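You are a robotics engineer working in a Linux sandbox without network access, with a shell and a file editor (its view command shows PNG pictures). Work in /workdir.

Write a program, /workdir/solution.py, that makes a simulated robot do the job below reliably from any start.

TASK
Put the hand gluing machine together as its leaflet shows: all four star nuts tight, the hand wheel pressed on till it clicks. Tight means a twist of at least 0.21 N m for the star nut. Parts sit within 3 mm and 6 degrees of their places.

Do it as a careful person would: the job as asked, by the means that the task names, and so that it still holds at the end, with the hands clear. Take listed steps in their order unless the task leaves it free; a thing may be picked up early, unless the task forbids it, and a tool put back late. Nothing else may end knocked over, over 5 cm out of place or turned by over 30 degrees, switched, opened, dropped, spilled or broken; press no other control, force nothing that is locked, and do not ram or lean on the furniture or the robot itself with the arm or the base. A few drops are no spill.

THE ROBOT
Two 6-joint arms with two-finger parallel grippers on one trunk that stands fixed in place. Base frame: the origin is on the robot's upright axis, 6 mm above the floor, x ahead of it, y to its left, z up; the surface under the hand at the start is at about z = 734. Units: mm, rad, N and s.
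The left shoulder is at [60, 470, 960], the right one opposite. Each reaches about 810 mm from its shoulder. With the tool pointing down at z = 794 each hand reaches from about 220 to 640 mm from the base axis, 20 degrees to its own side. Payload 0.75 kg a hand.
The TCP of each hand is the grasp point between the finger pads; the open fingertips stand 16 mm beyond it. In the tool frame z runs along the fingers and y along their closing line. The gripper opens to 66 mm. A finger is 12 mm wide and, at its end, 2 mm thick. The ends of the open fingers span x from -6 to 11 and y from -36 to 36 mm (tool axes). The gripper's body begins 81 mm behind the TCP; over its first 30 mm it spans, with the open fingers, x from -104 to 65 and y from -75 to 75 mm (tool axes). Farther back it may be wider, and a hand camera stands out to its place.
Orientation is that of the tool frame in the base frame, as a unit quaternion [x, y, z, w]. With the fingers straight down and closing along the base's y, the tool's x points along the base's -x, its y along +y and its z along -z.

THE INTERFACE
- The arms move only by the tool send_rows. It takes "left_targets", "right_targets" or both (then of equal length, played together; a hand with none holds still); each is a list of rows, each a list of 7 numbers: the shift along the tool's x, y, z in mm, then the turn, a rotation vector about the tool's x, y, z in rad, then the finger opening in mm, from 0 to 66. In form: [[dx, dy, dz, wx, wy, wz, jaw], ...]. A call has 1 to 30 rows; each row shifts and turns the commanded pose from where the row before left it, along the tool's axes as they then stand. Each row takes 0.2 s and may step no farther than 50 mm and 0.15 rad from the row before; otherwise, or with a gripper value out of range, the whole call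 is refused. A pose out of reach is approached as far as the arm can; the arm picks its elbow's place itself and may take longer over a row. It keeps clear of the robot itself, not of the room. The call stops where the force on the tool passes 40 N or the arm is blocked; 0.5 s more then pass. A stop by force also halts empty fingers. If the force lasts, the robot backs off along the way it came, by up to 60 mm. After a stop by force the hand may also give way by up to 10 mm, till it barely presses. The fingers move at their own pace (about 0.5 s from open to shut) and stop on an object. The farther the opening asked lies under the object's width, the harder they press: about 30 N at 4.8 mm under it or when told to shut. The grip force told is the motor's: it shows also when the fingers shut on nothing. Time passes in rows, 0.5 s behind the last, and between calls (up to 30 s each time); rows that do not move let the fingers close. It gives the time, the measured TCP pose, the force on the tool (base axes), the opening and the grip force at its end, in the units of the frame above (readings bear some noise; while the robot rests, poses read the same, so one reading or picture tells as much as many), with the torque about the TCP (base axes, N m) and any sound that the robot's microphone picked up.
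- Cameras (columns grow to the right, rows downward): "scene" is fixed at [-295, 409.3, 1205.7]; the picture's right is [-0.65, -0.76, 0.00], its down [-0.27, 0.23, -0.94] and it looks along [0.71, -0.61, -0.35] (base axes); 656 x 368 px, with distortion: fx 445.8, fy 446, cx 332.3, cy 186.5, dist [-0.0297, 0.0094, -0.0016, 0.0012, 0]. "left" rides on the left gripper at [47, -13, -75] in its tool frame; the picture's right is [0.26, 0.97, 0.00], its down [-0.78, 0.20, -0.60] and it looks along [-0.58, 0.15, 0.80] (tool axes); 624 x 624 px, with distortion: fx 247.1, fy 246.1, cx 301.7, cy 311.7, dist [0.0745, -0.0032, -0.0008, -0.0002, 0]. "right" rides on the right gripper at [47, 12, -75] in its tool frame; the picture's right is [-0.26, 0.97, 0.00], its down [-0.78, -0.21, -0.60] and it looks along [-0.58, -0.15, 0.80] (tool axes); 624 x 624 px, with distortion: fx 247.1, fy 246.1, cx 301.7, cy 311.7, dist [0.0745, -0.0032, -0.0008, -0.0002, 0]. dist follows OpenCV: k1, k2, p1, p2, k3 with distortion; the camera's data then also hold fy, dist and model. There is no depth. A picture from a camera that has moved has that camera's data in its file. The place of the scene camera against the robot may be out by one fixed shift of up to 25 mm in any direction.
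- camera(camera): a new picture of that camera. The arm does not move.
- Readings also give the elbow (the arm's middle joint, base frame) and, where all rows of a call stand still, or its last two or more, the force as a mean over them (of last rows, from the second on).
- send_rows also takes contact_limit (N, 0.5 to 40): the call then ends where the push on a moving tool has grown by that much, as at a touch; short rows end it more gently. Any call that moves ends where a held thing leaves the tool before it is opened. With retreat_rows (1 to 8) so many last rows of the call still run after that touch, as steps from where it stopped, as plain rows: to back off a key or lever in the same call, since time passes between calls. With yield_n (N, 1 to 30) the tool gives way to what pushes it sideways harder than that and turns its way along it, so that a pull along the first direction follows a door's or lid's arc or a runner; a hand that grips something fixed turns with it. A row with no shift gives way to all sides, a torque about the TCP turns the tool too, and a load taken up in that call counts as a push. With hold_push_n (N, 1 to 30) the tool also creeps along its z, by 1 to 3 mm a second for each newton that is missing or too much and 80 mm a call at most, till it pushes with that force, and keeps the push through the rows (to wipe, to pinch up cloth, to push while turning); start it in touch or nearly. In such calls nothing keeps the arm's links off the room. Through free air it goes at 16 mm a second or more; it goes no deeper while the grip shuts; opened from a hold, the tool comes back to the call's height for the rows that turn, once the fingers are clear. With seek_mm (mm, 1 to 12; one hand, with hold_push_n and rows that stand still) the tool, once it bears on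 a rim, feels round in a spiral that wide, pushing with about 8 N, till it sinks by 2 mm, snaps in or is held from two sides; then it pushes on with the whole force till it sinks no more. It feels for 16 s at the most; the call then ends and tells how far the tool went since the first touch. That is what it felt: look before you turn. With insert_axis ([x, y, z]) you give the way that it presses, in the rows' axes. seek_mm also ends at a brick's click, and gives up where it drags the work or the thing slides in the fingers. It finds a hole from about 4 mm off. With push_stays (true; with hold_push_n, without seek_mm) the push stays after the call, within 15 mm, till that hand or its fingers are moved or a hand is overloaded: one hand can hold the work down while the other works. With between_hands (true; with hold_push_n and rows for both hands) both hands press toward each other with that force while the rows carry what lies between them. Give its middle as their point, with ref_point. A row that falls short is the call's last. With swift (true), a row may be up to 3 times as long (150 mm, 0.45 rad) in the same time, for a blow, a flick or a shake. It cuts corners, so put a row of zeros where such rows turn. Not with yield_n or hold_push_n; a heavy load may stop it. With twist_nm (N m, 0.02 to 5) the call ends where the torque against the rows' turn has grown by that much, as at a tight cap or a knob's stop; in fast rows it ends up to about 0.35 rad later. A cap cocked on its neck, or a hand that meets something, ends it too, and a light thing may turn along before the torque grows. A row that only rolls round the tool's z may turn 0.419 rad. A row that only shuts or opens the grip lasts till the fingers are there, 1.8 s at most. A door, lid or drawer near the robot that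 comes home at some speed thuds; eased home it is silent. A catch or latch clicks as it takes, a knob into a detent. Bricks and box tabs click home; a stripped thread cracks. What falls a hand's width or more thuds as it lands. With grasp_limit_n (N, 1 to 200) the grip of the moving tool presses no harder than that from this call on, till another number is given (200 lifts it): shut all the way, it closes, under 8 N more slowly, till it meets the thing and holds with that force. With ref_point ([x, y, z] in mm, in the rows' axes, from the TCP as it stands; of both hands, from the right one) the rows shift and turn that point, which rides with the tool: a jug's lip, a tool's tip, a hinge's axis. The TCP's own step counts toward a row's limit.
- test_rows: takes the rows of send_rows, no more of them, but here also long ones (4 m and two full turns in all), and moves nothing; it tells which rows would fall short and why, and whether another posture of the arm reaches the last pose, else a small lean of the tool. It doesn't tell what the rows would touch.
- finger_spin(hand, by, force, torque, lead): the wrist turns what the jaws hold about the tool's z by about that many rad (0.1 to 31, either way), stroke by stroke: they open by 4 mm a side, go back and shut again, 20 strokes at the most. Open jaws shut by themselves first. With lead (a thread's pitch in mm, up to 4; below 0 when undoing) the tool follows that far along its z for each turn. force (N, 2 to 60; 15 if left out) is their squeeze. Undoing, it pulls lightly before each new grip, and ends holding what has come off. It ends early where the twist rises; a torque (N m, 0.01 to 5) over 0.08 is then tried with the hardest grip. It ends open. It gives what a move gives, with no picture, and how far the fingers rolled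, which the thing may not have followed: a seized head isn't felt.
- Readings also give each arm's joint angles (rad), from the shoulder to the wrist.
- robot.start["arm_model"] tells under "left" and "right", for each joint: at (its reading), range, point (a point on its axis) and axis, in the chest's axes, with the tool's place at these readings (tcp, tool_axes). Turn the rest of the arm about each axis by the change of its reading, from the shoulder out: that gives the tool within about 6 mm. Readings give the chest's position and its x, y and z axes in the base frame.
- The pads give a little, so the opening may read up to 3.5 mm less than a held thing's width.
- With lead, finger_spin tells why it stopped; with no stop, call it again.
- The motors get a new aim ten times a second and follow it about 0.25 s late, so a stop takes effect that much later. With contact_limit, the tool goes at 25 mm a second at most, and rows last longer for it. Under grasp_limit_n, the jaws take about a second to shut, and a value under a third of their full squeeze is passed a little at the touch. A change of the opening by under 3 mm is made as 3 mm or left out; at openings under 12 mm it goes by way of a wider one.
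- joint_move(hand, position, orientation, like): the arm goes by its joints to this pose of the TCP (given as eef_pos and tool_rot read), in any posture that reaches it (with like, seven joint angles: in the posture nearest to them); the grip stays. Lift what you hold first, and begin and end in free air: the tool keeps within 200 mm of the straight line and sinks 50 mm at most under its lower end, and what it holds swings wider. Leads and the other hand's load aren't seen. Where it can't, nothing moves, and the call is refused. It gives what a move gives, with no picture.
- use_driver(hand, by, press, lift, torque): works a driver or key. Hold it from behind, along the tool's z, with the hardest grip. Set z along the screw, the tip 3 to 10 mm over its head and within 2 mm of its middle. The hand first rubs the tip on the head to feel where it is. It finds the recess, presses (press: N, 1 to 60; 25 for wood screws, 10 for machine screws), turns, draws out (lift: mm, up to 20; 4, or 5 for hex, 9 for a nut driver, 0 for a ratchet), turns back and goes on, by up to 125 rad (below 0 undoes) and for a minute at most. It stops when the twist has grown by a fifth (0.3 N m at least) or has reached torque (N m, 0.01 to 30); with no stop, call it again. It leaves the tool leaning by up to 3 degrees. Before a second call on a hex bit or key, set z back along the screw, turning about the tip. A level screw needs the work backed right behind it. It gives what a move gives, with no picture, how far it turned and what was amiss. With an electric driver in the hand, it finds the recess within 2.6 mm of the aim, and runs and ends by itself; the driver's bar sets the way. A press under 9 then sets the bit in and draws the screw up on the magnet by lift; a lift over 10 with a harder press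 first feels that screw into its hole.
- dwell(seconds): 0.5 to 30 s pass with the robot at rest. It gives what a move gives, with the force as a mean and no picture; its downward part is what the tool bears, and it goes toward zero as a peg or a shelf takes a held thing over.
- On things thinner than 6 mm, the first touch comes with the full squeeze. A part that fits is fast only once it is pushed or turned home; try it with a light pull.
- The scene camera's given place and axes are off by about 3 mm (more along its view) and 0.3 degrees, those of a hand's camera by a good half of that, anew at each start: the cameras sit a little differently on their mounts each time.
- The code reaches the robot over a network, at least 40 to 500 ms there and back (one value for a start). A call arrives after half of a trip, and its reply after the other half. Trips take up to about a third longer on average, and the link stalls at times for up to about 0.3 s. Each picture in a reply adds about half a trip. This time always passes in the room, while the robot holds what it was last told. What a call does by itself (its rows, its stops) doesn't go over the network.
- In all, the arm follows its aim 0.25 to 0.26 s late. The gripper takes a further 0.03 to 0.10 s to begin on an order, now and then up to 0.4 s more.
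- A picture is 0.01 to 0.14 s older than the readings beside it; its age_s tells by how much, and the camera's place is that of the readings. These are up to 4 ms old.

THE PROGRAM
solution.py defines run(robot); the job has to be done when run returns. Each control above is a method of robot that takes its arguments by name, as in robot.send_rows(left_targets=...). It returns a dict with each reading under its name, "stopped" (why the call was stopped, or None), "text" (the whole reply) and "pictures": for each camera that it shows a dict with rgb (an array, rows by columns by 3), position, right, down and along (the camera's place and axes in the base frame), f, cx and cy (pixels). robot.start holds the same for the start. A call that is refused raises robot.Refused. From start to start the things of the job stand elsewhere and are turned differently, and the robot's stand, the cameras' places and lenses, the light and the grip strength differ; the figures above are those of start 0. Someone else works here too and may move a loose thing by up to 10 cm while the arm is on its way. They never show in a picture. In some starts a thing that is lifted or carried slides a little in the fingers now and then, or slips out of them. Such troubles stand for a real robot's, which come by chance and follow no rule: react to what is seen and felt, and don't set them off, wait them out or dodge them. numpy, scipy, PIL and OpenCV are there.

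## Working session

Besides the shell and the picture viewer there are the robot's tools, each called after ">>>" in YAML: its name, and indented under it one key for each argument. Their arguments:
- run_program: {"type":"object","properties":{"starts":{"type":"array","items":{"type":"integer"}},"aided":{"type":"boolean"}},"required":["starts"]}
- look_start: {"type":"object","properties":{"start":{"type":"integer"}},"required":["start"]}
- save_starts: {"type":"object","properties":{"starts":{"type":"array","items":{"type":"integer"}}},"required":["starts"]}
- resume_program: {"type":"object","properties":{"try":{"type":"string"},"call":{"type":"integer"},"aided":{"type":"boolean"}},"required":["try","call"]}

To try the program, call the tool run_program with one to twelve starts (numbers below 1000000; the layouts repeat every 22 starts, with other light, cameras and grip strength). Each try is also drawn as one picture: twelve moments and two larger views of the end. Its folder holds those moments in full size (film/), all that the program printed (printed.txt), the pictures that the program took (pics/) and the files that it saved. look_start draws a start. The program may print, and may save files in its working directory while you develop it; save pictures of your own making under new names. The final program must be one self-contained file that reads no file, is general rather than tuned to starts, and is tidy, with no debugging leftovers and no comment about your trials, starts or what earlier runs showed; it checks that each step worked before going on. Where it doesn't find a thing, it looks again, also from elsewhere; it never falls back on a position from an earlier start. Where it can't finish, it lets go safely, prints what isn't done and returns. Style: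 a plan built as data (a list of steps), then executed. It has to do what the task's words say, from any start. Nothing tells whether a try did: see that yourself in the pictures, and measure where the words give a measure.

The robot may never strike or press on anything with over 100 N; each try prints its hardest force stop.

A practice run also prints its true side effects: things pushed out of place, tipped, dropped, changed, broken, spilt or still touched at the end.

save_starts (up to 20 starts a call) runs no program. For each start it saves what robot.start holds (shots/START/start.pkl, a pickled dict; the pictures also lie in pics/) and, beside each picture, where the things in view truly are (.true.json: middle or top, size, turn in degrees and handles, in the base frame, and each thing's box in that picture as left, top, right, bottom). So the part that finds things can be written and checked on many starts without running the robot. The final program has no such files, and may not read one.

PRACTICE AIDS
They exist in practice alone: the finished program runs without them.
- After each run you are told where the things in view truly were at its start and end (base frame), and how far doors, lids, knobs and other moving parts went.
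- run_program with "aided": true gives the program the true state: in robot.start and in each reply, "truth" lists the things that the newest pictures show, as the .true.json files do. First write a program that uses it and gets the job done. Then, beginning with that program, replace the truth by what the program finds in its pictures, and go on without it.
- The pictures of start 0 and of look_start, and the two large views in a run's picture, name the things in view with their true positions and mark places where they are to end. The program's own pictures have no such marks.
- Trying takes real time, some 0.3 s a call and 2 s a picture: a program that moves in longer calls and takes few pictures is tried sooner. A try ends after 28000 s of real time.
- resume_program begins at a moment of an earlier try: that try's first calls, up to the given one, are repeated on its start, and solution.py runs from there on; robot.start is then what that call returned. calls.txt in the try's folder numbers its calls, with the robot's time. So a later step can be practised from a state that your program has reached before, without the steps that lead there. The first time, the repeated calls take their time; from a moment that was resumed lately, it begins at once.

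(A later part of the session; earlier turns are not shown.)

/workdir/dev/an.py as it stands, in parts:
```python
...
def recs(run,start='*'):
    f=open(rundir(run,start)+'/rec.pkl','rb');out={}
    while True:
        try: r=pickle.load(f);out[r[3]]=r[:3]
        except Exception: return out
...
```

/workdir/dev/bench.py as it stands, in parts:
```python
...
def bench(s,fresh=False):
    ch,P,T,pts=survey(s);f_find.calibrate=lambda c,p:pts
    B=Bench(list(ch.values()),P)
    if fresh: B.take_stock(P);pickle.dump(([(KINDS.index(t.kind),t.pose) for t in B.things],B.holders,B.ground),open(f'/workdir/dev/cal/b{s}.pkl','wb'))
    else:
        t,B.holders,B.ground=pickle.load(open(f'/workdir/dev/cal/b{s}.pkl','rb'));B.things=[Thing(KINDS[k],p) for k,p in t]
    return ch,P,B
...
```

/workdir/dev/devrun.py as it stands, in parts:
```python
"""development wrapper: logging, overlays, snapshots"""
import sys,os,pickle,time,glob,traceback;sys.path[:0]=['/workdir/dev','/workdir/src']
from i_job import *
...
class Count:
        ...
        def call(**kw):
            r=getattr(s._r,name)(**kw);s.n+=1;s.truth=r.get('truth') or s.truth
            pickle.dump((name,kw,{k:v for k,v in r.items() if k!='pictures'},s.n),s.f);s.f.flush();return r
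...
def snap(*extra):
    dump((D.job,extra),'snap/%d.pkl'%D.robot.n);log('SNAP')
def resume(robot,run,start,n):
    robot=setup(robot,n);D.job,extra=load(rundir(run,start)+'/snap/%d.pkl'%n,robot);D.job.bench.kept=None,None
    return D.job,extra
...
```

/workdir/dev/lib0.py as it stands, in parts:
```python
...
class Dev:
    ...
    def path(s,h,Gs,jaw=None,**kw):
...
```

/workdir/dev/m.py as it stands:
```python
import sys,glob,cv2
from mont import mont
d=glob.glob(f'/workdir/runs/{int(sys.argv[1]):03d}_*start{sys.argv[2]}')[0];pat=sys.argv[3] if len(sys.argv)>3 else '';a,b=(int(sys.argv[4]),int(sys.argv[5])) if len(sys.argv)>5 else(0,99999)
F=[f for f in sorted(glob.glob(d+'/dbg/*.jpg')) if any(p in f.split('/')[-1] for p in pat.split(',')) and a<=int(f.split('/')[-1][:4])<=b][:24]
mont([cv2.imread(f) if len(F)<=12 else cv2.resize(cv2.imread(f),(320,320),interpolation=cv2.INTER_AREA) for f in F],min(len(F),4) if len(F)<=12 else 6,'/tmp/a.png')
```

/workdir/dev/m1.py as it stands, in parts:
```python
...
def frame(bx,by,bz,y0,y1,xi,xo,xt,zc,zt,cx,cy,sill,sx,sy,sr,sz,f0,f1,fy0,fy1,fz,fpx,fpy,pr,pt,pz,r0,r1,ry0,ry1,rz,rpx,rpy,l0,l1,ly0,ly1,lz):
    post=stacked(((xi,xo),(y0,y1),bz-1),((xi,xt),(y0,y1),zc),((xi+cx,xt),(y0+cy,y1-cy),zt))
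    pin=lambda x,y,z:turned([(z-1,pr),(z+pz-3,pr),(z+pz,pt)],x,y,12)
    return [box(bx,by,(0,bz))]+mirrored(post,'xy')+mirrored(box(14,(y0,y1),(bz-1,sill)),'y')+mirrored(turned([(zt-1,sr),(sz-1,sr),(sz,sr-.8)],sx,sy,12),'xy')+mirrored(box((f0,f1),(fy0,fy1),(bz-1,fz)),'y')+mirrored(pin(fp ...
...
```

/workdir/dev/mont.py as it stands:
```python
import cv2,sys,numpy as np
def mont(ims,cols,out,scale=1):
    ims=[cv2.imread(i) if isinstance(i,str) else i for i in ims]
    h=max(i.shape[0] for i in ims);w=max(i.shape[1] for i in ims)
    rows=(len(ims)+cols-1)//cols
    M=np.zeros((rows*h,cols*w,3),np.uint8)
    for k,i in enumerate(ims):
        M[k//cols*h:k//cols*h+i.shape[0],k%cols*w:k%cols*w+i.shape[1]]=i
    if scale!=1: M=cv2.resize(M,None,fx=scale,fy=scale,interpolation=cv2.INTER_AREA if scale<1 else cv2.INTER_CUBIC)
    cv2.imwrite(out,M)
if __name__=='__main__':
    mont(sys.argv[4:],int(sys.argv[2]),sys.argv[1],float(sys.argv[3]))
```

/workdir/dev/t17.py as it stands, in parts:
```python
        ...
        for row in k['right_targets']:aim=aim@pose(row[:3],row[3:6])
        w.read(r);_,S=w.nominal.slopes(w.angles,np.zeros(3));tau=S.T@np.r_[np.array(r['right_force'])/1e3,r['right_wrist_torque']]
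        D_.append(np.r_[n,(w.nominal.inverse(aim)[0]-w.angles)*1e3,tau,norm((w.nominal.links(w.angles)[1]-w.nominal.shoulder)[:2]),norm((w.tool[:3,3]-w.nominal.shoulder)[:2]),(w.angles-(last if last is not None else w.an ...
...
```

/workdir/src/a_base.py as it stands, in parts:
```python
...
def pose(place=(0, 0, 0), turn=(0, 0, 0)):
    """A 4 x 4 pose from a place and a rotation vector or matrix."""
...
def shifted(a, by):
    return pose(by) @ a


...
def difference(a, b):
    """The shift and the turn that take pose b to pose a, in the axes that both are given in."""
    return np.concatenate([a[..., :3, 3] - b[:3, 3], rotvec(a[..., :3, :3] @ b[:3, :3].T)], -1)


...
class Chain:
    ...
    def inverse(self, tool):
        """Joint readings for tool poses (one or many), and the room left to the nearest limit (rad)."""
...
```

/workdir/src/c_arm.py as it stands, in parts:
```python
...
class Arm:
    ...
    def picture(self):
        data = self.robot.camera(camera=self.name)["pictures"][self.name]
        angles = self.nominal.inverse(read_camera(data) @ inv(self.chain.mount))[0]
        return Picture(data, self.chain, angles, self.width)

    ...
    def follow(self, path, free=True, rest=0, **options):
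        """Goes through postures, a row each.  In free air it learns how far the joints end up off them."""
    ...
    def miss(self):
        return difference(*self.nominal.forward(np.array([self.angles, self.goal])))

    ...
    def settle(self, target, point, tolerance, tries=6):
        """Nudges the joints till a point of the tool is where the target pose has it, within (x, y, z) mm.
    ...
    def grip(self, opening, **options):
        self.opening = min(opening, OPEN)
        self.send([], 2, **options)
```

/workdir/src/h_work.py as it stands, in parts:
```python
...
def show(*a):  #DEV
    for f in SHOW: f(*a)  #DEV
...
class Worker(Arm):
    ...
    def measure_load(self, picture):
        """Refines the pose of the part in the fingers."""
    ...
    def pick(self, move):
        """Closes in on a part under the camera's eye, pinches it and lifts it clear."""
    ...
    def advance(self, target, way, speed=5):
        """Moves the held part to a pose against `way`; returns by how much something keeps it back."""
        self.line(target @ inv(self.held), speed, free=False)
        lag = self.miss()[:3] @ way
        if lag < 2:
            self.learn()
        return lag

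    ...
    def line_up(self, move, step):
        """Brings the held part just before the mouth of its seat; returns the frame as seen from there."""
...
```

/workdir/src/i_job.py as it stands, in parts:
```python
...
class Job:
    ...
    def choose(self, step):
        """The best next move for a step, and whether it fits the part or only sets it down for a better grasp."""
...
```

>>> run_program:
  starts: [2,0,9,10,14,7]
  aided: true

```text
start 2: the program ran to its end; ended at 822 s after 528 calls; force stops 0; side effects: none; picture: runs/017_start2/film.png
truly, at the start (base frame, mm): small glue trough middle [271.0, -253.0, 756.0], turned -100.0 degrees; steel glue roller middle [486.0, -395.0, 765.0], turned 94.0 degrees; rubber top roller middle [478.0, -467.0, 765.0], turned 94.0 degrees; bearing block middle [437.0, -115.0, 758.0], turned -88.0 degrees; bearing block middle [574.0, -135.0, 758.0], turned -112.0 degrees; pressure pad middle [358.0, 95.0, 752.0], turned 119.0 degrees; rubber spring middle [485.0, -86.0, 746.0], turned 158.0 degrees; bridge bar middle [541.0, 2.0, 743.0], turned 117.0 degrees; bearing block middle [557.0, -83.0, 758.0], turned -81.0 degrees; bearing block middle [444.0, -5.0, 758.0], turned -75.0 degrees; pressure pad middle [373.0, -118.0, 752.0], turned 156.0 degrees; rubber spring middle [578.0, -313.0, 746.0], turned -14.0 degrees; bridge bar middle [548.0, 123.0, 743.0], turned 134.0 degrees; feed plate middle [303.0, -3.0, 759.0], turned -1.0 degrees; stripper comb middle [505.0, -591.0, 759.0], turned -6.0 degrees; star nut middle [523.0, -277.0, 747.0], turned 55.0 degrees
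truly, at the end (base frame, mm): small glue trough middle [428.0, -254.0, 768.0], turned 90.0 degrees; steel glue roller middle [428.0, -266.0, 797.0], turned -179.0 degrees; rubber top roller middle [428.0, -253.0, 838.0], turned 1.0 degrees; bearing block middle [429.0, -337.0, 825.0], turned 90.0 degrees; bearing block middle [427.0, -169.0, 825.0], turned 91.0 degrees; pressure pad middle [428.0, -337.0, 859.0], turned -89.0 degrees; rubber spring middle [428.0, -336.0, 871.0], turned -131.0 degrees; bridge bar middle [428.0, -169.0, 885.0], turned 90.0 degrees; bearing block middle [429.0, -337.0, 784.0], turned 91.0 degrees; bearing block middle [427.0, -169.0, 784.0], turned 91.0 degrees; pressure pad middle [427.0, -169.0, 859.0], turned 91.0 degrees; rubber spring middle [426.0, -169.0, 871.0], turned -72.0 degrees; bridge bar middle [430.0, -336.0, 885.0], turned -89.0 degrees; feed plate middle [379.0, -253.0, 820.0], turned -90.0 degrees; star nut middle [296.0, -72.0, 747.0], turned 155.0 degrees; star nut middle [345.0, -529.0, 747.0], turned -167.0 degrees

start 0: the program ran to its end; ended at 545 s after 368 calls; force stops 0; side effects: hg spring0 is still touched; picture: runs/017_start0/film.png
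truly, at the start (base frame, mm): small glue trough middle [253.0, -154.0, 752.0], turned -89.0 degrees; steel glue roller middle [471.0, -359.0, 761.0], turned 100.0 degrees; rubber top roller middle [470.0, -432.0, 761.0], turned 100.0 degrees; bearing block middle [394.0, -8.0, 755.0], turned -94.0 degrees; bearing block middle [572.0, -104.0, 755.0], turned -90.0 degrees; pressure pad middle [334.0, -38.0, 748.0], turned -22.0 degrees; rubber spring middle [456.0, 169.0, 742.0], turned 130.0 degrees; bridge bar middle [565.0, 107.0, 739.0], turned 112.0 degrees; bearing block middle [514.0, -41.0, 755.0], turned -104.0 degrees; bearing block middle [459.0, -65.0, 755.0], turned -93.0 degrees; pressure pad middle [389.0, -80.0, 748.0], turned -114.0 degrees; rubber spring middle [309.0, 57.0, 742.0], turned 25.0 degrees; bridge bar middle [336.0, 192.0, 739.0], turned 73.0 degrees; feed plate middle [385.0, 108.0, 755.0], turned -5.0 degrees; stripper comb middle [399.0, -542.0, 755.0], turned -29.0 degrees; star nut middle [330.0, -99.0, 743.0], turned 52.0 degrees
truly, at the end (base frame, mm): small glue trough middle [425.0, -213.0, 764.0], turned 86.0 degrees; steel glue roller middle [424.0, -227.0, 793.0], turned 176.0 degrees; rubber top roller middle [424.0, -215.0, 834.0], turned -5.0 degrees; bearing block middle [431.0, -130.0, 781.0], turned 85.0 degrees; bearing block middle [418.0, -298.0, 781.0], turned -94.0 degrees; pressure pad middle [431.0, -130.0, 855.0], turned -94.0 degrees; rubber spring middle [456.0, 169.0, 743.0], turned 135.0 degrees; bridge bar middle [565.0, 107.0, 739.0], turned 112.0 degrees; bearing block middle [432.0, -130.0, 821.0], turned -94.0 degrees; bearing block middle [418.0, -298.0, 821.0], turned 86.0 degrees; pressure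 pad middle [418.0, -297.0, 855.0], turned -94.0 degrees; rubber spring middle [430.0, -130.0, 868.0], turned -41.0 degrees; bridge bar middle [336.0, 192.0, 739.0], turned 73.0 degrees; feed plate middle [385.0, 108.0, 755.0], turned -5.0 degrees; stripper comb middle [399.0, -542.0, 755.0], turned -29.0 degrees; star nut middle [330.0, -99.0, 743.0], turned 52.0 degrees
the left arm was stopped: stopped in row 2 (left hand): the held thing left the tool; the commanded pose is now the measured one

start 9: the program ran to its end; ended at 636 s after 388 calls; force stops 0; side effects: none; picture: runs/017_start9/film.png
truly, at the start (base frame, mm): small glue trough middle [259.0, -263.0, 756.0], turned -97.0 degrees; steel glue roller middle [493.0, -347.0, 765.0], turned 79.0 degrees; rubber top roller middle [467.0, -416.0, 765.0], turned 79.0 degrees; bearing block middle [470.0, -56.0, 758.0], turned -89.0 degrees; bearing block middle [529.0, -23.0, 758.0], turned -82.0 degrees; pressure pad middle [266.0, -15.0, 752.0], turned -73.0 degrees; rubber spring middle [325.0, -62.0, 746.0], turned 119.0 degrees; bridge bar middle [590.0, 143.0, 743.0], turned 108.0 degrees; bearing block middle [477.0, 18.0, 758.0], turned -93.0 degrees; bearing block middle [536.0, 42.0, 758.0], turned -91.0 degrees; pressure pad middle [465.0, 94.0, 752.0], turned -113.0 degrees; rubber spring middle [592.0, -73.0, 746.0], turned -27.0 degrees; bridge bar middle [597.0, 52.0, 743.0], turned -170.0 degrees; feed plate middle [288.0, 115.0, 759.0], turned -24.0 degrees; stripper comb middle [494.0, -534.0, 759.0], turned 10.0 degrees; star nut middle [246.0, -123.0, 747.0], turned 84.0 degrees
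truly, at the end (base frame, mm): small glue trough middle [415.0, -189.0, 768.0], turned -96.0 degrees; steel glue roller middle [413.0, -204.0, 797.0], turned -6.0 degrees; rubber top roller middle [414.0, -191.0, 838.0], turned -6.0 degrees; pressure pad middle [423.0, -105.0, 859.0], turned 84.0 degrees; rubber spring middle [324.0, -62.0, 746.0], turned 117.0 degrees; bridge bar middle [590.0, 143.0, 743.0], turned 108.0 degrees; bearing block middle [424.0, -106.0, 784.0], turned -96.0 degrees; bearing block middle [423.0, -106.0, 825.0], turned -97.0 degrees; pressure pad middle [405.0, -273.0, 859.0], turned -97.0 degrees; rubber spring middle [592.0, -73.0, 746.0], turned -27.0 degrees; bridge bar middle [597.0, 52.0, 743.0], turned -170.0 degrees; feed plate middle [288.0, 115.0, 759.0], turned -24.0 degrees; stripper comb middle [494.0, -534.0, 759.0], turned 10.0 degrees; star nut middle [246.0, -123.0, 747.0], turned 84.0 degrees; star nut middle [382.0, -6.0, 747.0], turned 172.0 degrees; star nut middle [215.0, -489.0, 747.0], turned 155.0 degrees
the right arm was stopped: stopped in row 2 (right hand): the held thing left the tool; the commanded pose is now the measured one

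start 10: the program ran to its end; ended at 661 s after 377 calls; force stops 0; side effects: none; picture: runs/017_start10/film.png
truly, at the start (base frame, mm): small glue trough middle [282.0, -334.0, 759.0], turned -76.0 degrees; steel glue roller middle [561.0, -521.0, 768.0], turned 79.0 degrees; rubber top roller middle [534.0, -590.0, 768.0], turned 79.0 degrees; bearing block middle [417.0, -187.0, 762.0], turned -62.0 degrees; bearing block middle [551.0, -318.0, 762.0], turned -114.0 degrees; pressure pad middle [532.0, -213.0, 755.0], turned -28.0 degrees; rubber spring middle [241.0, -111.0, 749.0], turned 110.0 degrees; bridge bar middle [512.0, -75.0, 746.0], turned -98.0 degrees; bearing block middle [398.0, -242.0, 762.0], turned -92.0 degrees; bearing block middle [508.0, -137.0, 762.0], turned -119.0 degrees; pressure pad middle [477.0, -215.0, 755.0], turned -81.0 degrees; rubber spring middle [405.0, 28.0, 749.0], turned -26.0 degrees; bridge bar middle [505.0, 8.0, 746.0], turned 39.0 degrees; feed plate middle [358.0, -58.0, 762.0], turned -5.0 degrees; stripper comb middle [487.0, -704.0, 762.0], turned -5.0 degrees; star nut middle [325.0, -141.0, 750.0], turned -171.0 degrees
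truly, at the end (base frame, mm): small glue trough middle [436.0, -363.0, 771.0], turned 91.0 degrees; steel glue roller middle [436.0, -378.0, 800.0], turned 1.0 degrees; rubber top roller middle [436.0, -364.0, 841.0], turned 1.0 degrees; bearing block middle [434.0, -281.0, 828.0], turned -89.0 degrees; bearing block middle [437.0, -448.0, 788.0], turned -88.0 degrees; pressure pad middle [434.0, -280.0, 862.0], turned -89.0 degrees; rubber spring middle [434.0, -280.0, 875.0], turned -68.0 degrees; bridge bar middle [512.0, -75.0, 746.0], turned -98.0 degrees; bearing block middle [437.0, -448.0, 828.0], turned -89.0 degrees; bearing block middle [434.0, -280.0, 788.0], turned 91.0 degrees; pressure pad middle [437.0, -448.0, 862.0], turned -89.0 degrees; rubber spring middle [406.0, 28.0, 750.0], turned -25.0 degrees; bridge bar middle [505.0, 8.0, 746.0], turned 39.0 degrees; feed plate middle [358.0, -58.0, 762.0], turned -5.0 degrees; stripper comb middle [487.0, -704.0, 762.0], turned -5.0 degrees; star nut middle [325.0, -141.0, 750.0], turned -171.0 degrees
the right arm was stopped: stopped in row 2 (right hand): the held thing left the tool; the commanded pose is now the measured one

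start 14: the program ran to its end; ended at 577 s after 357 calls; force stops 0; side effects: hg spring1 is still touched; picture: runs/017_start14/film.png
truly, at the start (base frame, mm): small glue trough middle [315.0, -280.0, 763.0], turned -103.0 degrees; steel glue roller middle [475.0, -459.0, 772.0], turned 79.0 degrees; rubber top roller middle [449.0, -528.0, 772.0], turned 79.0 degrees; bearing block middle [484.0, -164.0, 765.0], turned -103.0 degrees; bearing block middle [603.0, -175.0, 765.0], turned -86.0 degrees; pressure pad middle [464.0, -105.0, 758.0], turned -18.0 degrees; rubber spring middle [534.0, -299.0, 753.0], turned 98.0 degrees; bridge bar middle [582.0, -26.0, 750.0], turned -72.0 degrees; bearing block middle [399.0, -100.0, 765.0], turned -113.0 degrees; bearing block middle [529.0, -86.0, 765.0], turned -86.0 degrees; pressure pad middle [424.0, -161.0, 758.0], turned -108.0 degrees; rubber spring middle [568.0, -261.0, 753.0], turned 153.0 degrees; bridge bar middle [433.0, 106.0, 750.0], turned -108.0 degrees; feed plate middle [334.0, 2.0, 766.0], turned 17.0 degrees; stripper comb middle [359.0, -629.0, 766.0], turned -12.0 degrees; star nut middle [339.0, -161.0, 754.0], turned 53.0 degrees
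truly, at the end (base frame, mm): small glue trough middle [440.0, -300.0, 775.0], turned -100.0 degrees; steel glue roller middle [439.0, -312.0, 804.0], turned 171.0 degrees; rubber top roller middle [441.0, -301.0, 844.0], turned -10.0 degrees; bearing block middle [427.0, -383.0, 831.0], turned 80.0 degrees; bearing block middle [455.0, -217.0, 831.0], turned -100.0 degrees; pressure pad middle [455.0, -216.0, 865.0], turned -100.0 degrees; rubber spring middle [534.0, -299.0, 753.0], turned 98.0 degrees; bridge bar middle [582.0, -26.0, 750.0], turned -72.0 degrees; bearing block middle [455.0, -217.0, 791.0], turned 81.0 degrees; bearing block middle [427.0, -382.0, 791.0], turned 81.0 degrees; pressure pad middle [427.0, -382.0, 865.0], turned -100.0 degrees; rubber spring middle [569.0, -261.0, 753.0], turned 154.0 degrees; bridge bar middle [433.0, 106.0, 750.0], turned -108.0 degrees; feed plate middle [334.0, 2.0, 766.0], turned 17.0 degrees; stripper comb middle [359.0, -629.0, 766.0], turned -12.0 degrees; star nut middle [339.0, -161.0, 754.0], turned 53.0 degrees
the right arm was stopped: stopped in row 2 (right hand): the held thing left the tool; the commanded pose is now the measured one

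start 7: the program ran to its end; ended at 135 s after 54 calls; force stops 0; side effects: none; picture: runs/017_start7/film.png
truly, at the start (base frame, mm): small glue trough middle [279.0, -157.0, 752.0], turned -68.0 degrees; steel glue roller middle [516.0, -272.0, 761.0], turned 102.0 degrees; rubber top roller middle [518.0, -345.0, 761.0], turned 102.0 degrees; bearing block middle [409.0, 28.0, 755.0], turned -89.0 degrees; bearing block middle [483.0, 25.0, 755.0], turned -64.0 degrees; pressure pad middle [453.0, 251.0, 748.0], turned 87.0 degrees; rubber spring middle [369.0, 199.0, 742.0], turned -86.0 degrees; bridge bar middle [534.0, -119.0, 739.0], turned -61.0 degrees; bearing block middle [396.0, 119.0, 755.0], turned -75.0 degrees; bearing block middle [408.0, -15.0, 755.0], turned -89.0 degrees; pressure pad middle [322.0, -11.0, 748.0], turned 3.0 degrees; rubber spring middle [557.0, -65.0, 742.0], turned -176.0 degrees; bridge bar middle [326.0, 240.0, 739.0], turned 90.0 degrees; feed plate middle [264.0, 98.0, 755.0], turned 35.0 degrees; stripper comb middle [514.0, -459.0, 755.0], turned 4.0 degrees; star nut middle [242.0, -30.0, 743.0], turned -55.0 degrees
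truly, at the end (base frame, mm): small glue trough middle [279.0, -157.0, 752.0], turned -68.0 degrees; steel glue roller middle [516.0, -272.0, 761.0], turned 102.0 degrees; rubber top roller middle [518.0, -345.0, 761.0], turned 102.0 degrees; bearing block middle [409.0, 28.0, 755.0], turned -89.0 degrees; bearing block middle [551.0, -5.0, 755.0], turned -64.0 degrees; pressure pad middle [453.0, 251.0, 748.0], turned 87.0 degrees; rubber spring middle [369.0, 199.0, 742.0], turned -86.0 degrees; bridge bar middle [534.0, -119.0, 739.0], turned -61.0 degrees; bearing block middle [396.0, 119.0, 755.0], turned -75.0 degrees; bearing block middle [408.0, -15.0, 755.0], turned -89.0 degrees; pressure pad middle [322.0, -11.0, 748.0], turned 3.0 degrees; rubber spring middle [557.0, -65.0, 742.0], turned -176.0 degrees; bridge bar middle [326.0, 240.0, 739.0], turned 90.0 degrees; feed plate middle [264.0, 98.0, 755.0], turned 35.0 degrees; stripper comb middle [514.0, -459.0, 755.0], turned 4.0 degrees; star nut middle [242.0, -30.0, 743.0], turned -55.0 degrees
the bearing block is not where it was
```

```bash
cd /workdir; for s in 0 9 10 14; do tail -4 runs/017_start$s/log.txt | cut -c1-160; done; grep -v "settle\| > \|measure\|frame\|SNAP" runs/017_start2/log.txt | sed -n '/MOVE rubber spring on the left/,$p' | cut -c1-140; cat runs/017_start*/log.txt | grep SEAT | cut -c13- | sort -s -k1,2 ; cd dev;python - <<'E'
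from an import *
for s in (0,9,14):
    R=recs(17,s)
    for n in sorted(R)[-2:]:
        r=R[n][2];h=list(R[n][1])[0][:-8];print(s,n,r[h+'_grip_width'],r[h+'_grasp_force'],r[h+'_eef_pos'])
E
python m.py 17 2 inhand,seat 300 600
```

```text
 366     settle [-1.   0.9  0.5 -1.1 -0.7 -1.3]
 367       > 1 [-0.  -0.3 -0.4 -1.  -2.1 -4.4] F [-5.   3.3  0.9] w 35.3 
 367     settle [-0.1  0.4  0.5 -4.4 -4.6  4.2]
 368 SNAP
 386     settle [ 0.1  0.4 -1.6  0.4  0.9  1.7]
 387       > 1 [ 0.1  0.5 -0.1  2.4 -2.7  4.8] F [0.5 1.1 2.1] w 35.9 
 387     settle [-0.1 -0.5  0.1 -3.8  4.1 -4.5]
 388 SNAP
 375       > 1 [ 1.2  0.4  0.5  2.9 -3.8 -2.5] F [-4.6 -7.3  0.1] w 35.7 
 375     settle [-1.3 -0.5 -0.4  2.3  1.6  3.6]
 376       > 1 [ 0.2 -0.3 -0.8 -0.2 -1.8 -0.2] F [1.1 2.6 1.4] w 35.7 
 377 SNAP
 355     settle [-0.8 -0.4 -0.2 -5.  -4.  24. ]
 356       > 3 [  0.7   0.1   0.7   5.4  -1.4 -10.4] F [2.1 0.9 1.5] w 35.6 
 356     settle [-0.7 -0.2 -0.7 -5.3  1.4 10.4]
 357 SNAP
 330 MOVE rubber spring on the left pad right cost 1.4 final True drop 0.0 grasp [  0.   -3.5  25.   -0.   -0.  -90. ] t 549.9
 340    gripped 15.9 17.6 [-0.2 -1.8 -0.2 -0.1 -0.2  0.2]
 342    in hand [-1.2 -0.1  1.9  0.1 -1.6  0. ] 0.83
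 345    in hand [ 0.  -0.2  0.4  0.2  0.7  0. ] 0.82
 349    in hand [-0.  -0.   0.1  0.1 -0.1  0. ] 0.81
 353     insert aim 4.1 at 5.5 [-0.  -0.9  5.5 -0.2  0.  -0.1]
 354     insert aim -2.5 at -1.0 [ 0.1 -0.4 -1.   0.2 -0.1 -0.1]
 354    short -0.9612883162112005 0.0
 357    SEAT rubber spring [-1.4  0.5  2.5 -0.3 -1.4  0. ] 0.90
 357 MOVE rubber spring on the right pad right cost 1.8 final True drop 0.0 grasp [  0.   -3.5  25.   -0.   -0.  -90. ] t 583.9
 364    gripped 16.1 17.6 [-0.6 -0.2  0.9  0.2  0.2 -0.3]
 366    in hand [-1.7 -0.1  0.2 -0.1 -1.1 -0. ] 0.80
 369    in hand [-0.2 -0.1  0.4 -0.1  0.3  0. ] 0.79
 373    in hand [-0.  -0.   0.2 -0.1  0.1  0. ] 0.81
 374     insert aim 5.0 at 5.8 [-0.1  0.3  5.8 -0.2  0.1  0.1]
 375     insert aim -2.5 at -1.5 [ 0.4  0.1 -1.5  0.   0.  -0.1]
 375    short -1.5353419823473131 0.0
 378    SEAT rubber spring [-1.5  1.1  2.1 -0.6 -1.2 -0. ] 0.88
 378 MOVE bridge bar on the left studs right cost 2.8 final True drop 0.0 grasp [ -19.5    0.    17.5   46.6   -0.  -173.9] t 613.5
 388    gripped 21.4 22 [-0.8  0.5  0.2 -0.1 -0.2  0.3]
 390    in hand [-0.3 -0.2  0.4  0.6 -0.3 -0.6] 0.81
 393    in hand [-0.1 -0.1  0.1  0.3  0.1  0.2] 0.83
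 397    in hand [-0.  -0.  -0.   0.2  0.2  0.2] 0.80
 399     insert aim 21.0 at 21.2 [-0.2 -0.7 21.2  0.2 -0.   0.2]
 400     insert aim 5.2 at 6.5 [ 0.2  0.5  6.5  0.3  0.3 -0.1]
 401     insert aim -2.5 at 0.6 [ 1.1 -0.2  0.6  0.3 -0.3 -0.4]
 401    short 0.6042497027677611 0.0
 404    SEAT bridge bar [ 0.7 -0.2  1.8  0.3 -0.  -0.6] 0.76
 405 MOVE bridge bar on the right studs left cost 5.6 final False drop 0.0 grasp [  -7.1    0.    17.1   31.3   -0.  -177.3] t 42.8
 417    gripped 21.4 22 [-0.3 -0.5  0.8 -0.3 -0.  -0.1]
 419    in hand [ 0.3  0.1 -0.2 -0.2  0.9 -0.1] 0.82
 423    in hand [ 0.1  0.1  0.  -0.4 -0.3 -0.1] 0.80
 429 MOVE bridge bar on the right studs right cost 2.3 final True drop 0.0 grasp [ -0.5   0.   19.5   0.  -20.    0. ] t 659.7
 441    gripped 21.4 22 [-1.9 -0.1  0.6 -0.1 -1.  -0.1]
 443    in hand [ 0.3 -0.1 -0.3  0.1  0.4  0.1] 0.81
 446    in hand [ 0.  -0.   0.2  0.  -0.1  0.1] 0.79
 450    in hand [ 0.   0.  -0.1 -0.   0.1  0. ] 0.79
 457     insert aim 20.6 at 21.7 [-0.6 -0.9 21.7 -0.3 -0.  -0.1]
 458     insert aim 5.7 at 6.2 [ 0.4  1.   6.2  0.1  0.  -0.2]
 459     insert aim -2.5 at -0.9 [ 0.4  0.6 -0.9  0.2 -0.2  0. ]
 459    short -0.903092027034724 0.0
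 462    SEAT bridge bar [0.7 0.9 0.1 0.4 0.2 0.3] 0.81
 462 MOVE stripper comb on the rear pins right cost 1.6 final True drop 0.0 grasp [14.   3.5 23.   0.   0.  90. ] t 740.5
 473    gripped 11.5 11.0 [-0.3 -0.5 -0.2  0.1  0.4  0.2]
 475    in hand [-0.   0.1 -0.1 -0.2 -0.2 -0.2] 0.85
 478    in hand [-0.  0.  0.  0.  0.  0.] 0.83
 482    in hand [ 0.  -0.1  0.  -0.  -0.   0. ] 0.81
 489     insert aim 7.0 at 12.5 [ 2.7  2.  12.5  0.6 -1.   0. ]
 490     insert aim 5.5 at 11.4 [ 2.7  1.1 11.4  0.4 -1.  -0.2]
 491     insert aim 4.4 at 11.0 [ 2.4  0.7 11.   0.5 -0.8 -0.3]
 492     insert aim 4.0 at 7.6 [ 0.7 -0.2  7.6  0.4 -0.8 -0.1]
 493     insert aim 0.6 at 3.2 [ 0.9  0.6  3.2 -0.1 -0.   0.2]
 494     insert aim -2.5 at 1.3 [ 1.   0.6  1.3 -0.  -0.2  0.1]
 494    short 1.2961965874712305 0.0
 497    SEAT stripper comb [ 0.7  0.5  1.3 -0.3 -0.7  0. ] 0.82
 497 MOVE feed plate on the front pins right cost 3.2 final True drop 0.0 grasp [-14.5 -61.6  23.4   0.  -10.    0. ] t 782.4
 507    gripped 4.6 4.5 [-0.3  0.2  0.4 -0.4  0.1  0.1]
 509    in hand [ 0.1 -0.2  0.5  0.2  0.1 -0.2] 0.86
 512    in hand [ 0.  -0.1  0.2  0.1 -0.  -0. ] 0.89
 516    in hand [ 0.   0.   0.1  0.   0.  -0. ] 0.91
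 523     insert aim 6.3 at 8.6 [-0.2  0.4  8.6  0.  -0.  -0.1]
 524     insert aim 1.6 at 2.9 [ 0.6  0.3  2.9 -0.  -0.1 -0.1]
 525     insert aim -2.5 at -0.3 [ 0.7  0.2 -0.3  0.1 -0.2 -0.1]
 525    short -0.2682898858472023 0.0
 528    SEAT feed plate [ 0.2  0.6  0.4  0.4 -0.3 -0.2] 0.91
 bearing block [ 0.2 -0.9  0.1 -0.7 -0.1  0.3] 0.77
 bearing block [ 0.7 -1.2  0.2 -1.4 -0.7  0.3] 0.66
 bearing block [-0.8 -0.1  1.   0.9  0.5  1. ] 0.67
 bearing block [-0.3  0.3 -0.6  0.6  0.5 -1.1] 0.58
 bearing block [ 0.4 -0.7  0.2 -0.7 -0.8  0.3] 0.81
 bearing block [-0.1 -0.7  0.2 -1.  -0.1  0.4] 0.78
 bearing block [ 0.7 -0.5  0.3 -0.  -0.8  0.1] 0.72
 bearing block [-0.4  0.7  0.1  0.1  0.6 -0.2] 0.68
 bearing block [-0.3 -0.2 -0.2 -0.9  0.1  0.2] 0.79
 bearing block [ 0.5 -0.5  0.6 -1.2 -0.2  0.1] 0.75
 bearing block [-0.8  0.   0.7  0.5  1.5  0.1] 0.69
 bearing block [-0.3  0.6  0.4  0.2 -0.  -0.1] 0.72
 bearing block [ 0.1  0.  -0.4 -0.  -0.4  0.2] 0.81
 bearing block [ 0.3 -0.7 -0.7 -0.2 -0.2  0.1] 0.88
 bearing block [-0.3  0.2 -0.4 -0.3 -0.4  0. ] 0.83
 bearing block [-0.3  0.6  0.1  0.  -0.2 -0. ] 0.71
 bearing block [-0.   0.6 -0.6  1.3 -0.1 -0.1] 0.81
 bearing block [ 0.  -0.8 -0.6 -1.  -0.3 -0.1] 0.85
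 bearing block [ 0.6 -0.7 -1.7  0.1  0.1  0.1] 0.56
 bearing block [-0.6 -0.9  0.7 -0.7 -0.  -1.8] 0.66
 bridge bar [ 0.7 -0.2  1.8  0.3 -0.  -0.6] 0.76
 bridge bar [0.7 0.9 0.1 0.4 0.2 0.3] 0.81
 feed plate [ 0.2  0.6  0.4  0.4 -0.3 -0.2] 0.91
 pressure pad [ 0.3  0.2 -0.5  0.4  0.4  0.4] 0.72
 pressure pad [ 0.8 -0.2 -0.8 -1.4 -0.7  0.8] 0.72
 pressure pad [-0.   0.3  0.2  0.1  0.2  0.1] 0.72
 pressure pad [ 0.6 -0.5 -1.5 -1.3 -0.4 -0.7] 0.73
 pressure pad [ 0.1  0.2 -0.4  0.   0.1  0. ] 0.76
 pressure pad [ 0.3  1.3 -1.7  1.3  0.1  0. ] 0.89
 pressure pad [ 0.6 -0.6 -2.5 -0.   0.2  0.1] 0.73
 pressure pad [-1.  -0.5  1.2 -1.5  1.1 -1.1] 0.80
 pressure pad [-0.2  0.2 -0.4 -0.1  0.3  0.3] 0.72
 pressure pad [-0.3  0.2  0.   0.7  0.6 -0.8] 0.75
 rubber roller [ 0.3  0.2  2.6  0.4  0.2 -0.5] 0.80
 rubber roller [0.1 0.4 0.4 0.  0.1 0.1] 0.85
 rubber roller [ 0.8 -0.4  2.8  1.3  0.1 -0.6] 0.78
 rubber roller [ 0.1 -0.4  0.6  0.2 -1.   0.1] 0.90
 rubber roller [-0.2 -1.3  0.5 -0.1  0.2  0. ] 0.81
 rubber spring [-2.5  0.3  2.1 -0.2 -0.9 -0.2] 0.83
 rubber spring [-0.7  0.7  3.1 -0.4 -1.4 -0.1] 0.87
 rubber spring [-1.4  0.5  2.5 -0.3 -1.4  0. ] 0.90
 rubber spring [-1.5  1.1  2.1 -0.6 -1.2 -0. ] 0.88
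 steel roller [ 0.3  0.5  1.1 -0.4  0.1 -0.1] 0.80
 steel roller [-0.4 -0.4  1.   0.1  0.2 -0.2] 0.80
 steel roller [ 0.2 -0.4  0.8  0.2 -0.4  0.1] 0.80
 steel roller [ 0.2 -0.   0.9 -0.2  0.1  0.2] 0.82
 steel roller [-0.3 -0.8  1.  -0.1  0.2  0.1] 0.74
 stripper comb [ 0.7  0.5  1.3 -0.3 -0.7  0. ] 0.82
 trough [ 0.9  0.2  1.   0.8 -1.8  0.5] 0.79
 trough [ 0.2  0.5 -0.1  0.   0.9  0.5] 0.77
 trough [-0.   0.2  0.5 -0.8 -1.2 -0.5] 0.85
 trough [-0.2  0.3  1.3  0.9 -0.2  0.1] 0.76
 trough [-0.3 -0.3 -0.1 -0.5  0.7 -0.1] 0.85
0 367 35.3 0.1 [457.5, 173.4, 753.9]
0 368 12.3 23.3 [457.3, 173.1, 754.4]
9 387 35.9 0.0 [323.9, -54.9, 764.4]
9 388 16.1 3.3 [322.9, -55.2, 763.6]
14 356 35.6 0.1 [572.5, -261.8, 771.7]
14 357 16.2 4.1 [572.3, -262.0, 771.1]
```

View /tmp/a.png

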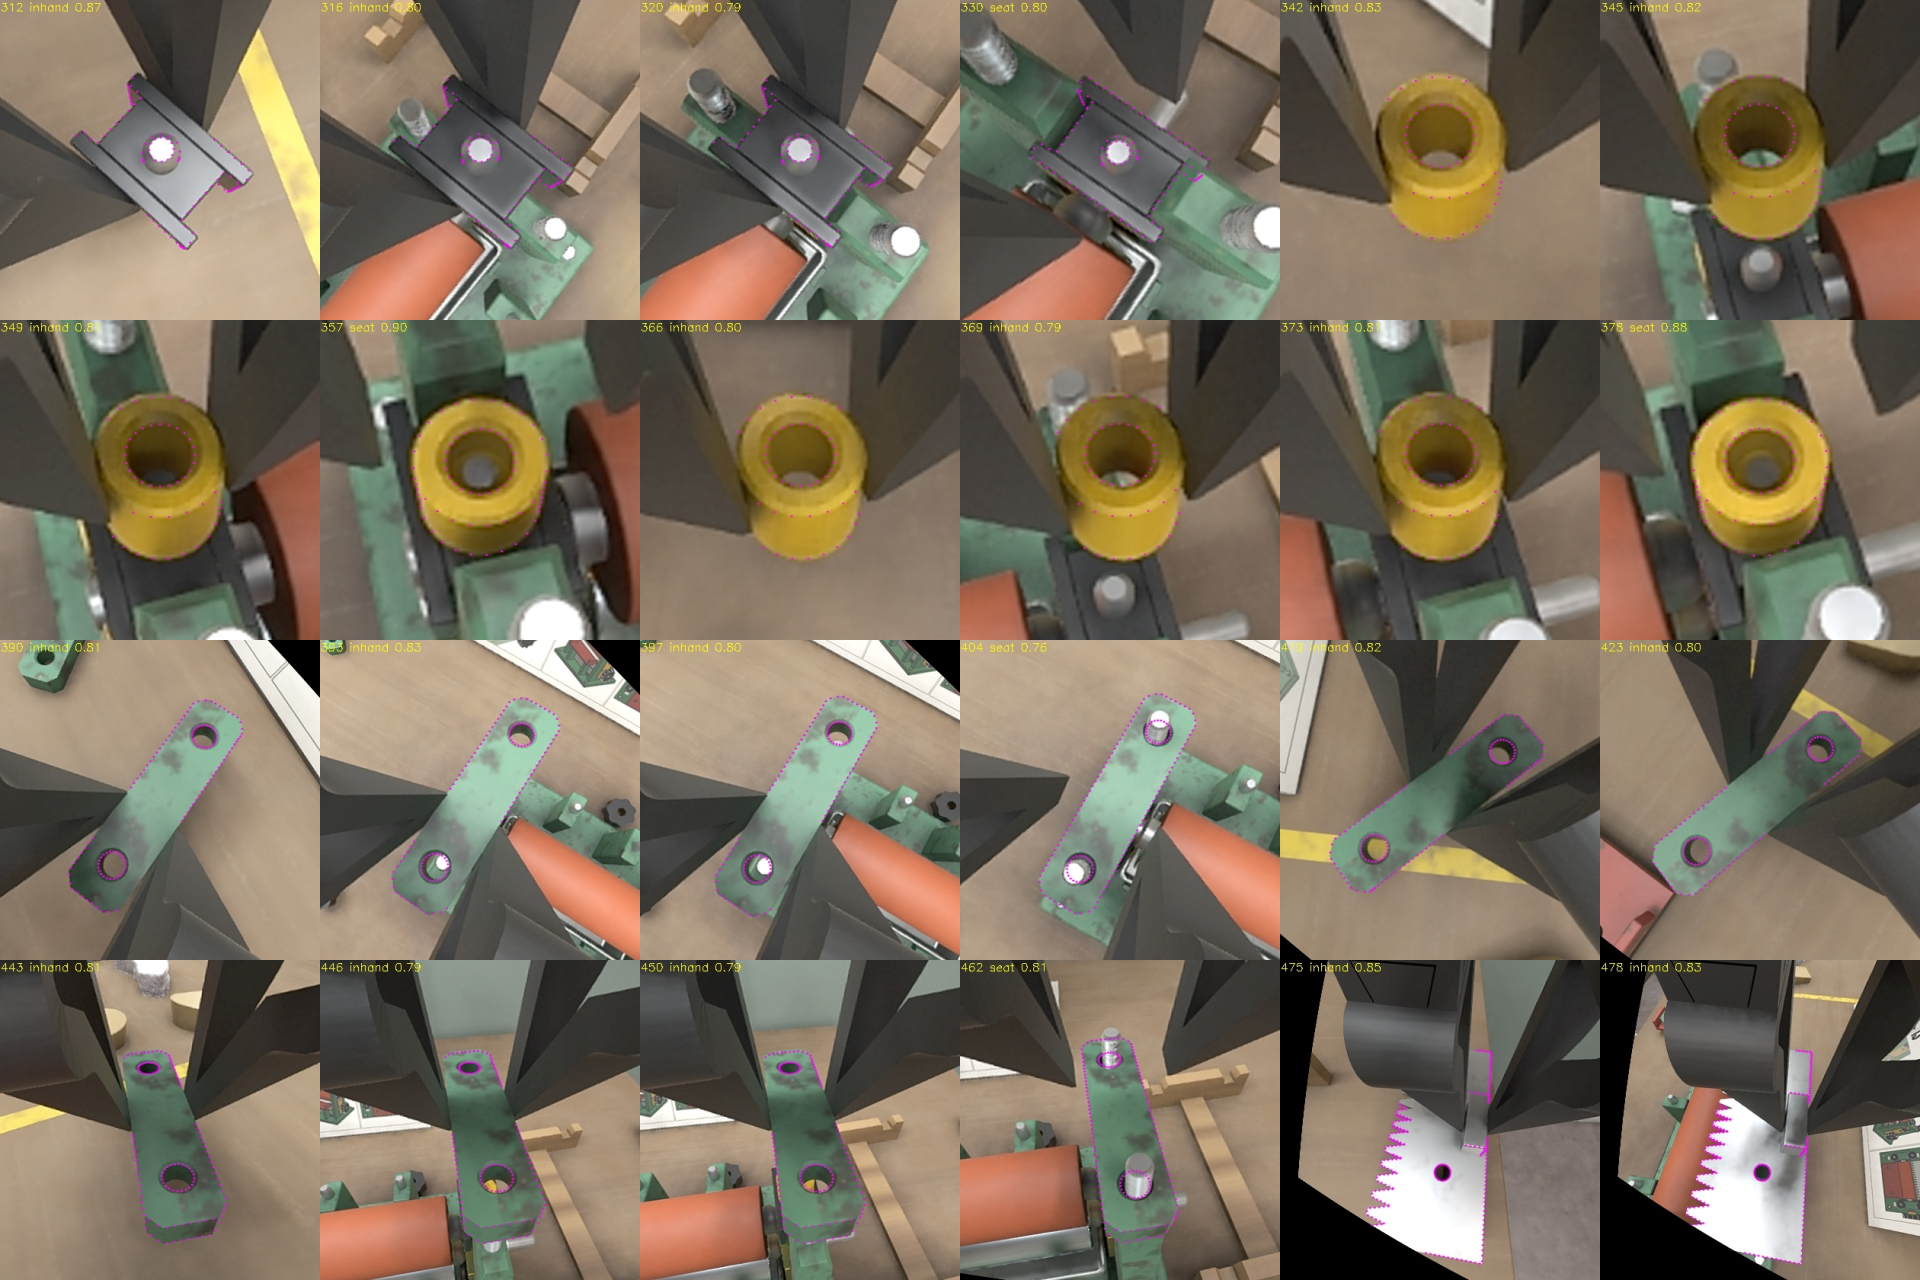

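```bash
cd /workdir && cat > solution.py <<'E'
import sys; sys.path[:0]=['/workdir/dev']
from devrun import *
def run(robot):
    J,_=resume(robot,17,2,528);st=PLAN[16]
    move,final=J.choose(st);w=J.call(move.chain);w.pick(move);frame=w.line_up(move,st)
    target=frame@inv(J.bench.frame)@move.target
    H=lambda:mm(difference(w.tool@w.held,target))
    w.settle(shifted(target,17*Z)@inv(w.held),w.held[:3,3],(.5,.5,2))
    for h in(13,10,7,4):
        lag=w.advance(shifted(target,h*Z),Z);log('h',h,lag,H())
        if lag>3:break
    snap(move,target);w.measure_load(w.picture())
    def tool(a,h):return shifted(target,h*Z)@pose(turn=a*Z)@inv(w.held)
    def rep(t):log(t,'h %.2f'%H()[2],H()[:2],'q5 %.2f lag %.1f'%(w.angles[5],w.miss()[5]*1e3),'T',w.reply['right_wrist_torque'],'w',w.width,w.reply['right_grasp_force'],w.heard)
    a=0
    for stroke in range(12):
        while True:
            h=H()[2]-4;q=w.chain.inverse(np.array([tool(a-d,h) for d in np.arange(1,8)*np.pi/21]))[0]
            if abs(q[:,5]).max()>2.95 or abs(np.diff(np.r_[w.angles[5],q[:,5]])).max()>1:break
            w.follow(q,free=False);a-=np.pi/3;rep('turn')
            if w.miss()[5]>.05:return
        snap(move,target,a);h=H()[2];w.follow([w.angles],free=False);w.grip(42)
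        q=w.chain.inverse(np.array([tool(a+d,h) for d in np.arange(1,41)*np.pi/21]))[0];n=np.argmax(np.r_[(abs(q[:,5])>2.9)&(np.arange(40)>5),True])//3*3
        w.follow(q[:n]);a+=n*np.pi/21;w.settle(tool(a,h),10*Z,(.7,.7,1));show('nut',w.picture(),[(NUT.shape,shifted(target,h*Z))],0);w.grip(0);rep('regrip')
E
```

```text
(no output)
```

>>> resume_program:
  try: "017_start2"
  call: 528
  aided: true

```text
start 2: the program ran to its end; ended at 1163 s after 144 calls; force stops 0; side effects: hg nut11 is still touched; picture: runs/018_start2/film.png
truly, at the start (base frame, mm): small glue trough middle [271.0, -253.0, 756.0], turned -100.0 degrees; steel glue roller middle [486.0, -395.0, 765.0], turned 94.0 degrees; rubber top roller middle [478.0, -467.0, 765.0], turned 94.0 degrees; bearing block middle [437.0, -115.0, 758.0], turned -88.0 degrees; bearing block middle [574.0, -135.0, 758.0], turned -112.0 degrees; pressure pad middle [358.0, 95.0, 752.0], turned 119.0 degrees; rubber spring middle [485.0, -86.0, 746.0], turned 158.0 degrees; bridge bar middle [541.0, 2.0, 743.0], turned 117.0 degrees; bearing block middle [557.0, -83.0, 758.0], turned -81.0 degrees; bearing block middle [444.0, -5.0, 758.0], turned -75.0 degrees; pressure pad middle [373.0, -118.0, 752.0], turned 156.0 degrees; rubber spring middle [578.0, -313.0, 746.0], turned -14.0 degrees; bridge bar middle [548.0, 123.0, 743.0], turned 134.0 degrees; feed plate middle [303.0, -3.0, 759.0], turned -1.0 degrees; stripper comb middle [505.0, -591.0, 759.0], turned -6.0 degrees; star nut middle [523.0, -277.0, 747.0], turned 55.0 degrees
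truly, at the end (base frame, mm): small glue trough middle [428.0, -254.0, 768.0], turned 90.0 degrees; steel glue roller middle [428.0, -266.0, 797.0], turned -179.0 degrees; rubber top roller middle [428.0, -253.0, 838.0], turned 1.0 degrees; bearing block middle [429.0, -337.0, 825.0], turned 90.0 degrees; bearing block middle [427.0, -169.0, 825.0], turned 91.0 degrees; pressure pad middle [428.0, -337.0, 859.0], turned -89.0 degrees; rubber spring middle [428.0, -336.0, 871.0], turned -131.0 degrees; bridge bar middle [428.0, -169.0, 885.0], turned 90.0 degrees; bearing block middle [429.0, -337.0, 784.0], turned 91.0 degrees; bearing block middle [427.0, -169.0, 784.0], turned 91.0 degrees; pressure pad middle [427.0, -169.0, 859.0], turned 91.0 degrees; rubber spring middle [426.0, -169.0, 871.0], turned -72.0 degrees; bridge bar middle [430.0, -336.0, 885.0], turned -89.0 degrees; feed plate middle [379.0, -253.0, 820.0], turned -90.0 degrees; stripper comb middle [477.0, -252.0, 820.0], turned 91.0 degrees; star nut middle [296.0, -72.0, 747.0], turned 155.0 degrees
```

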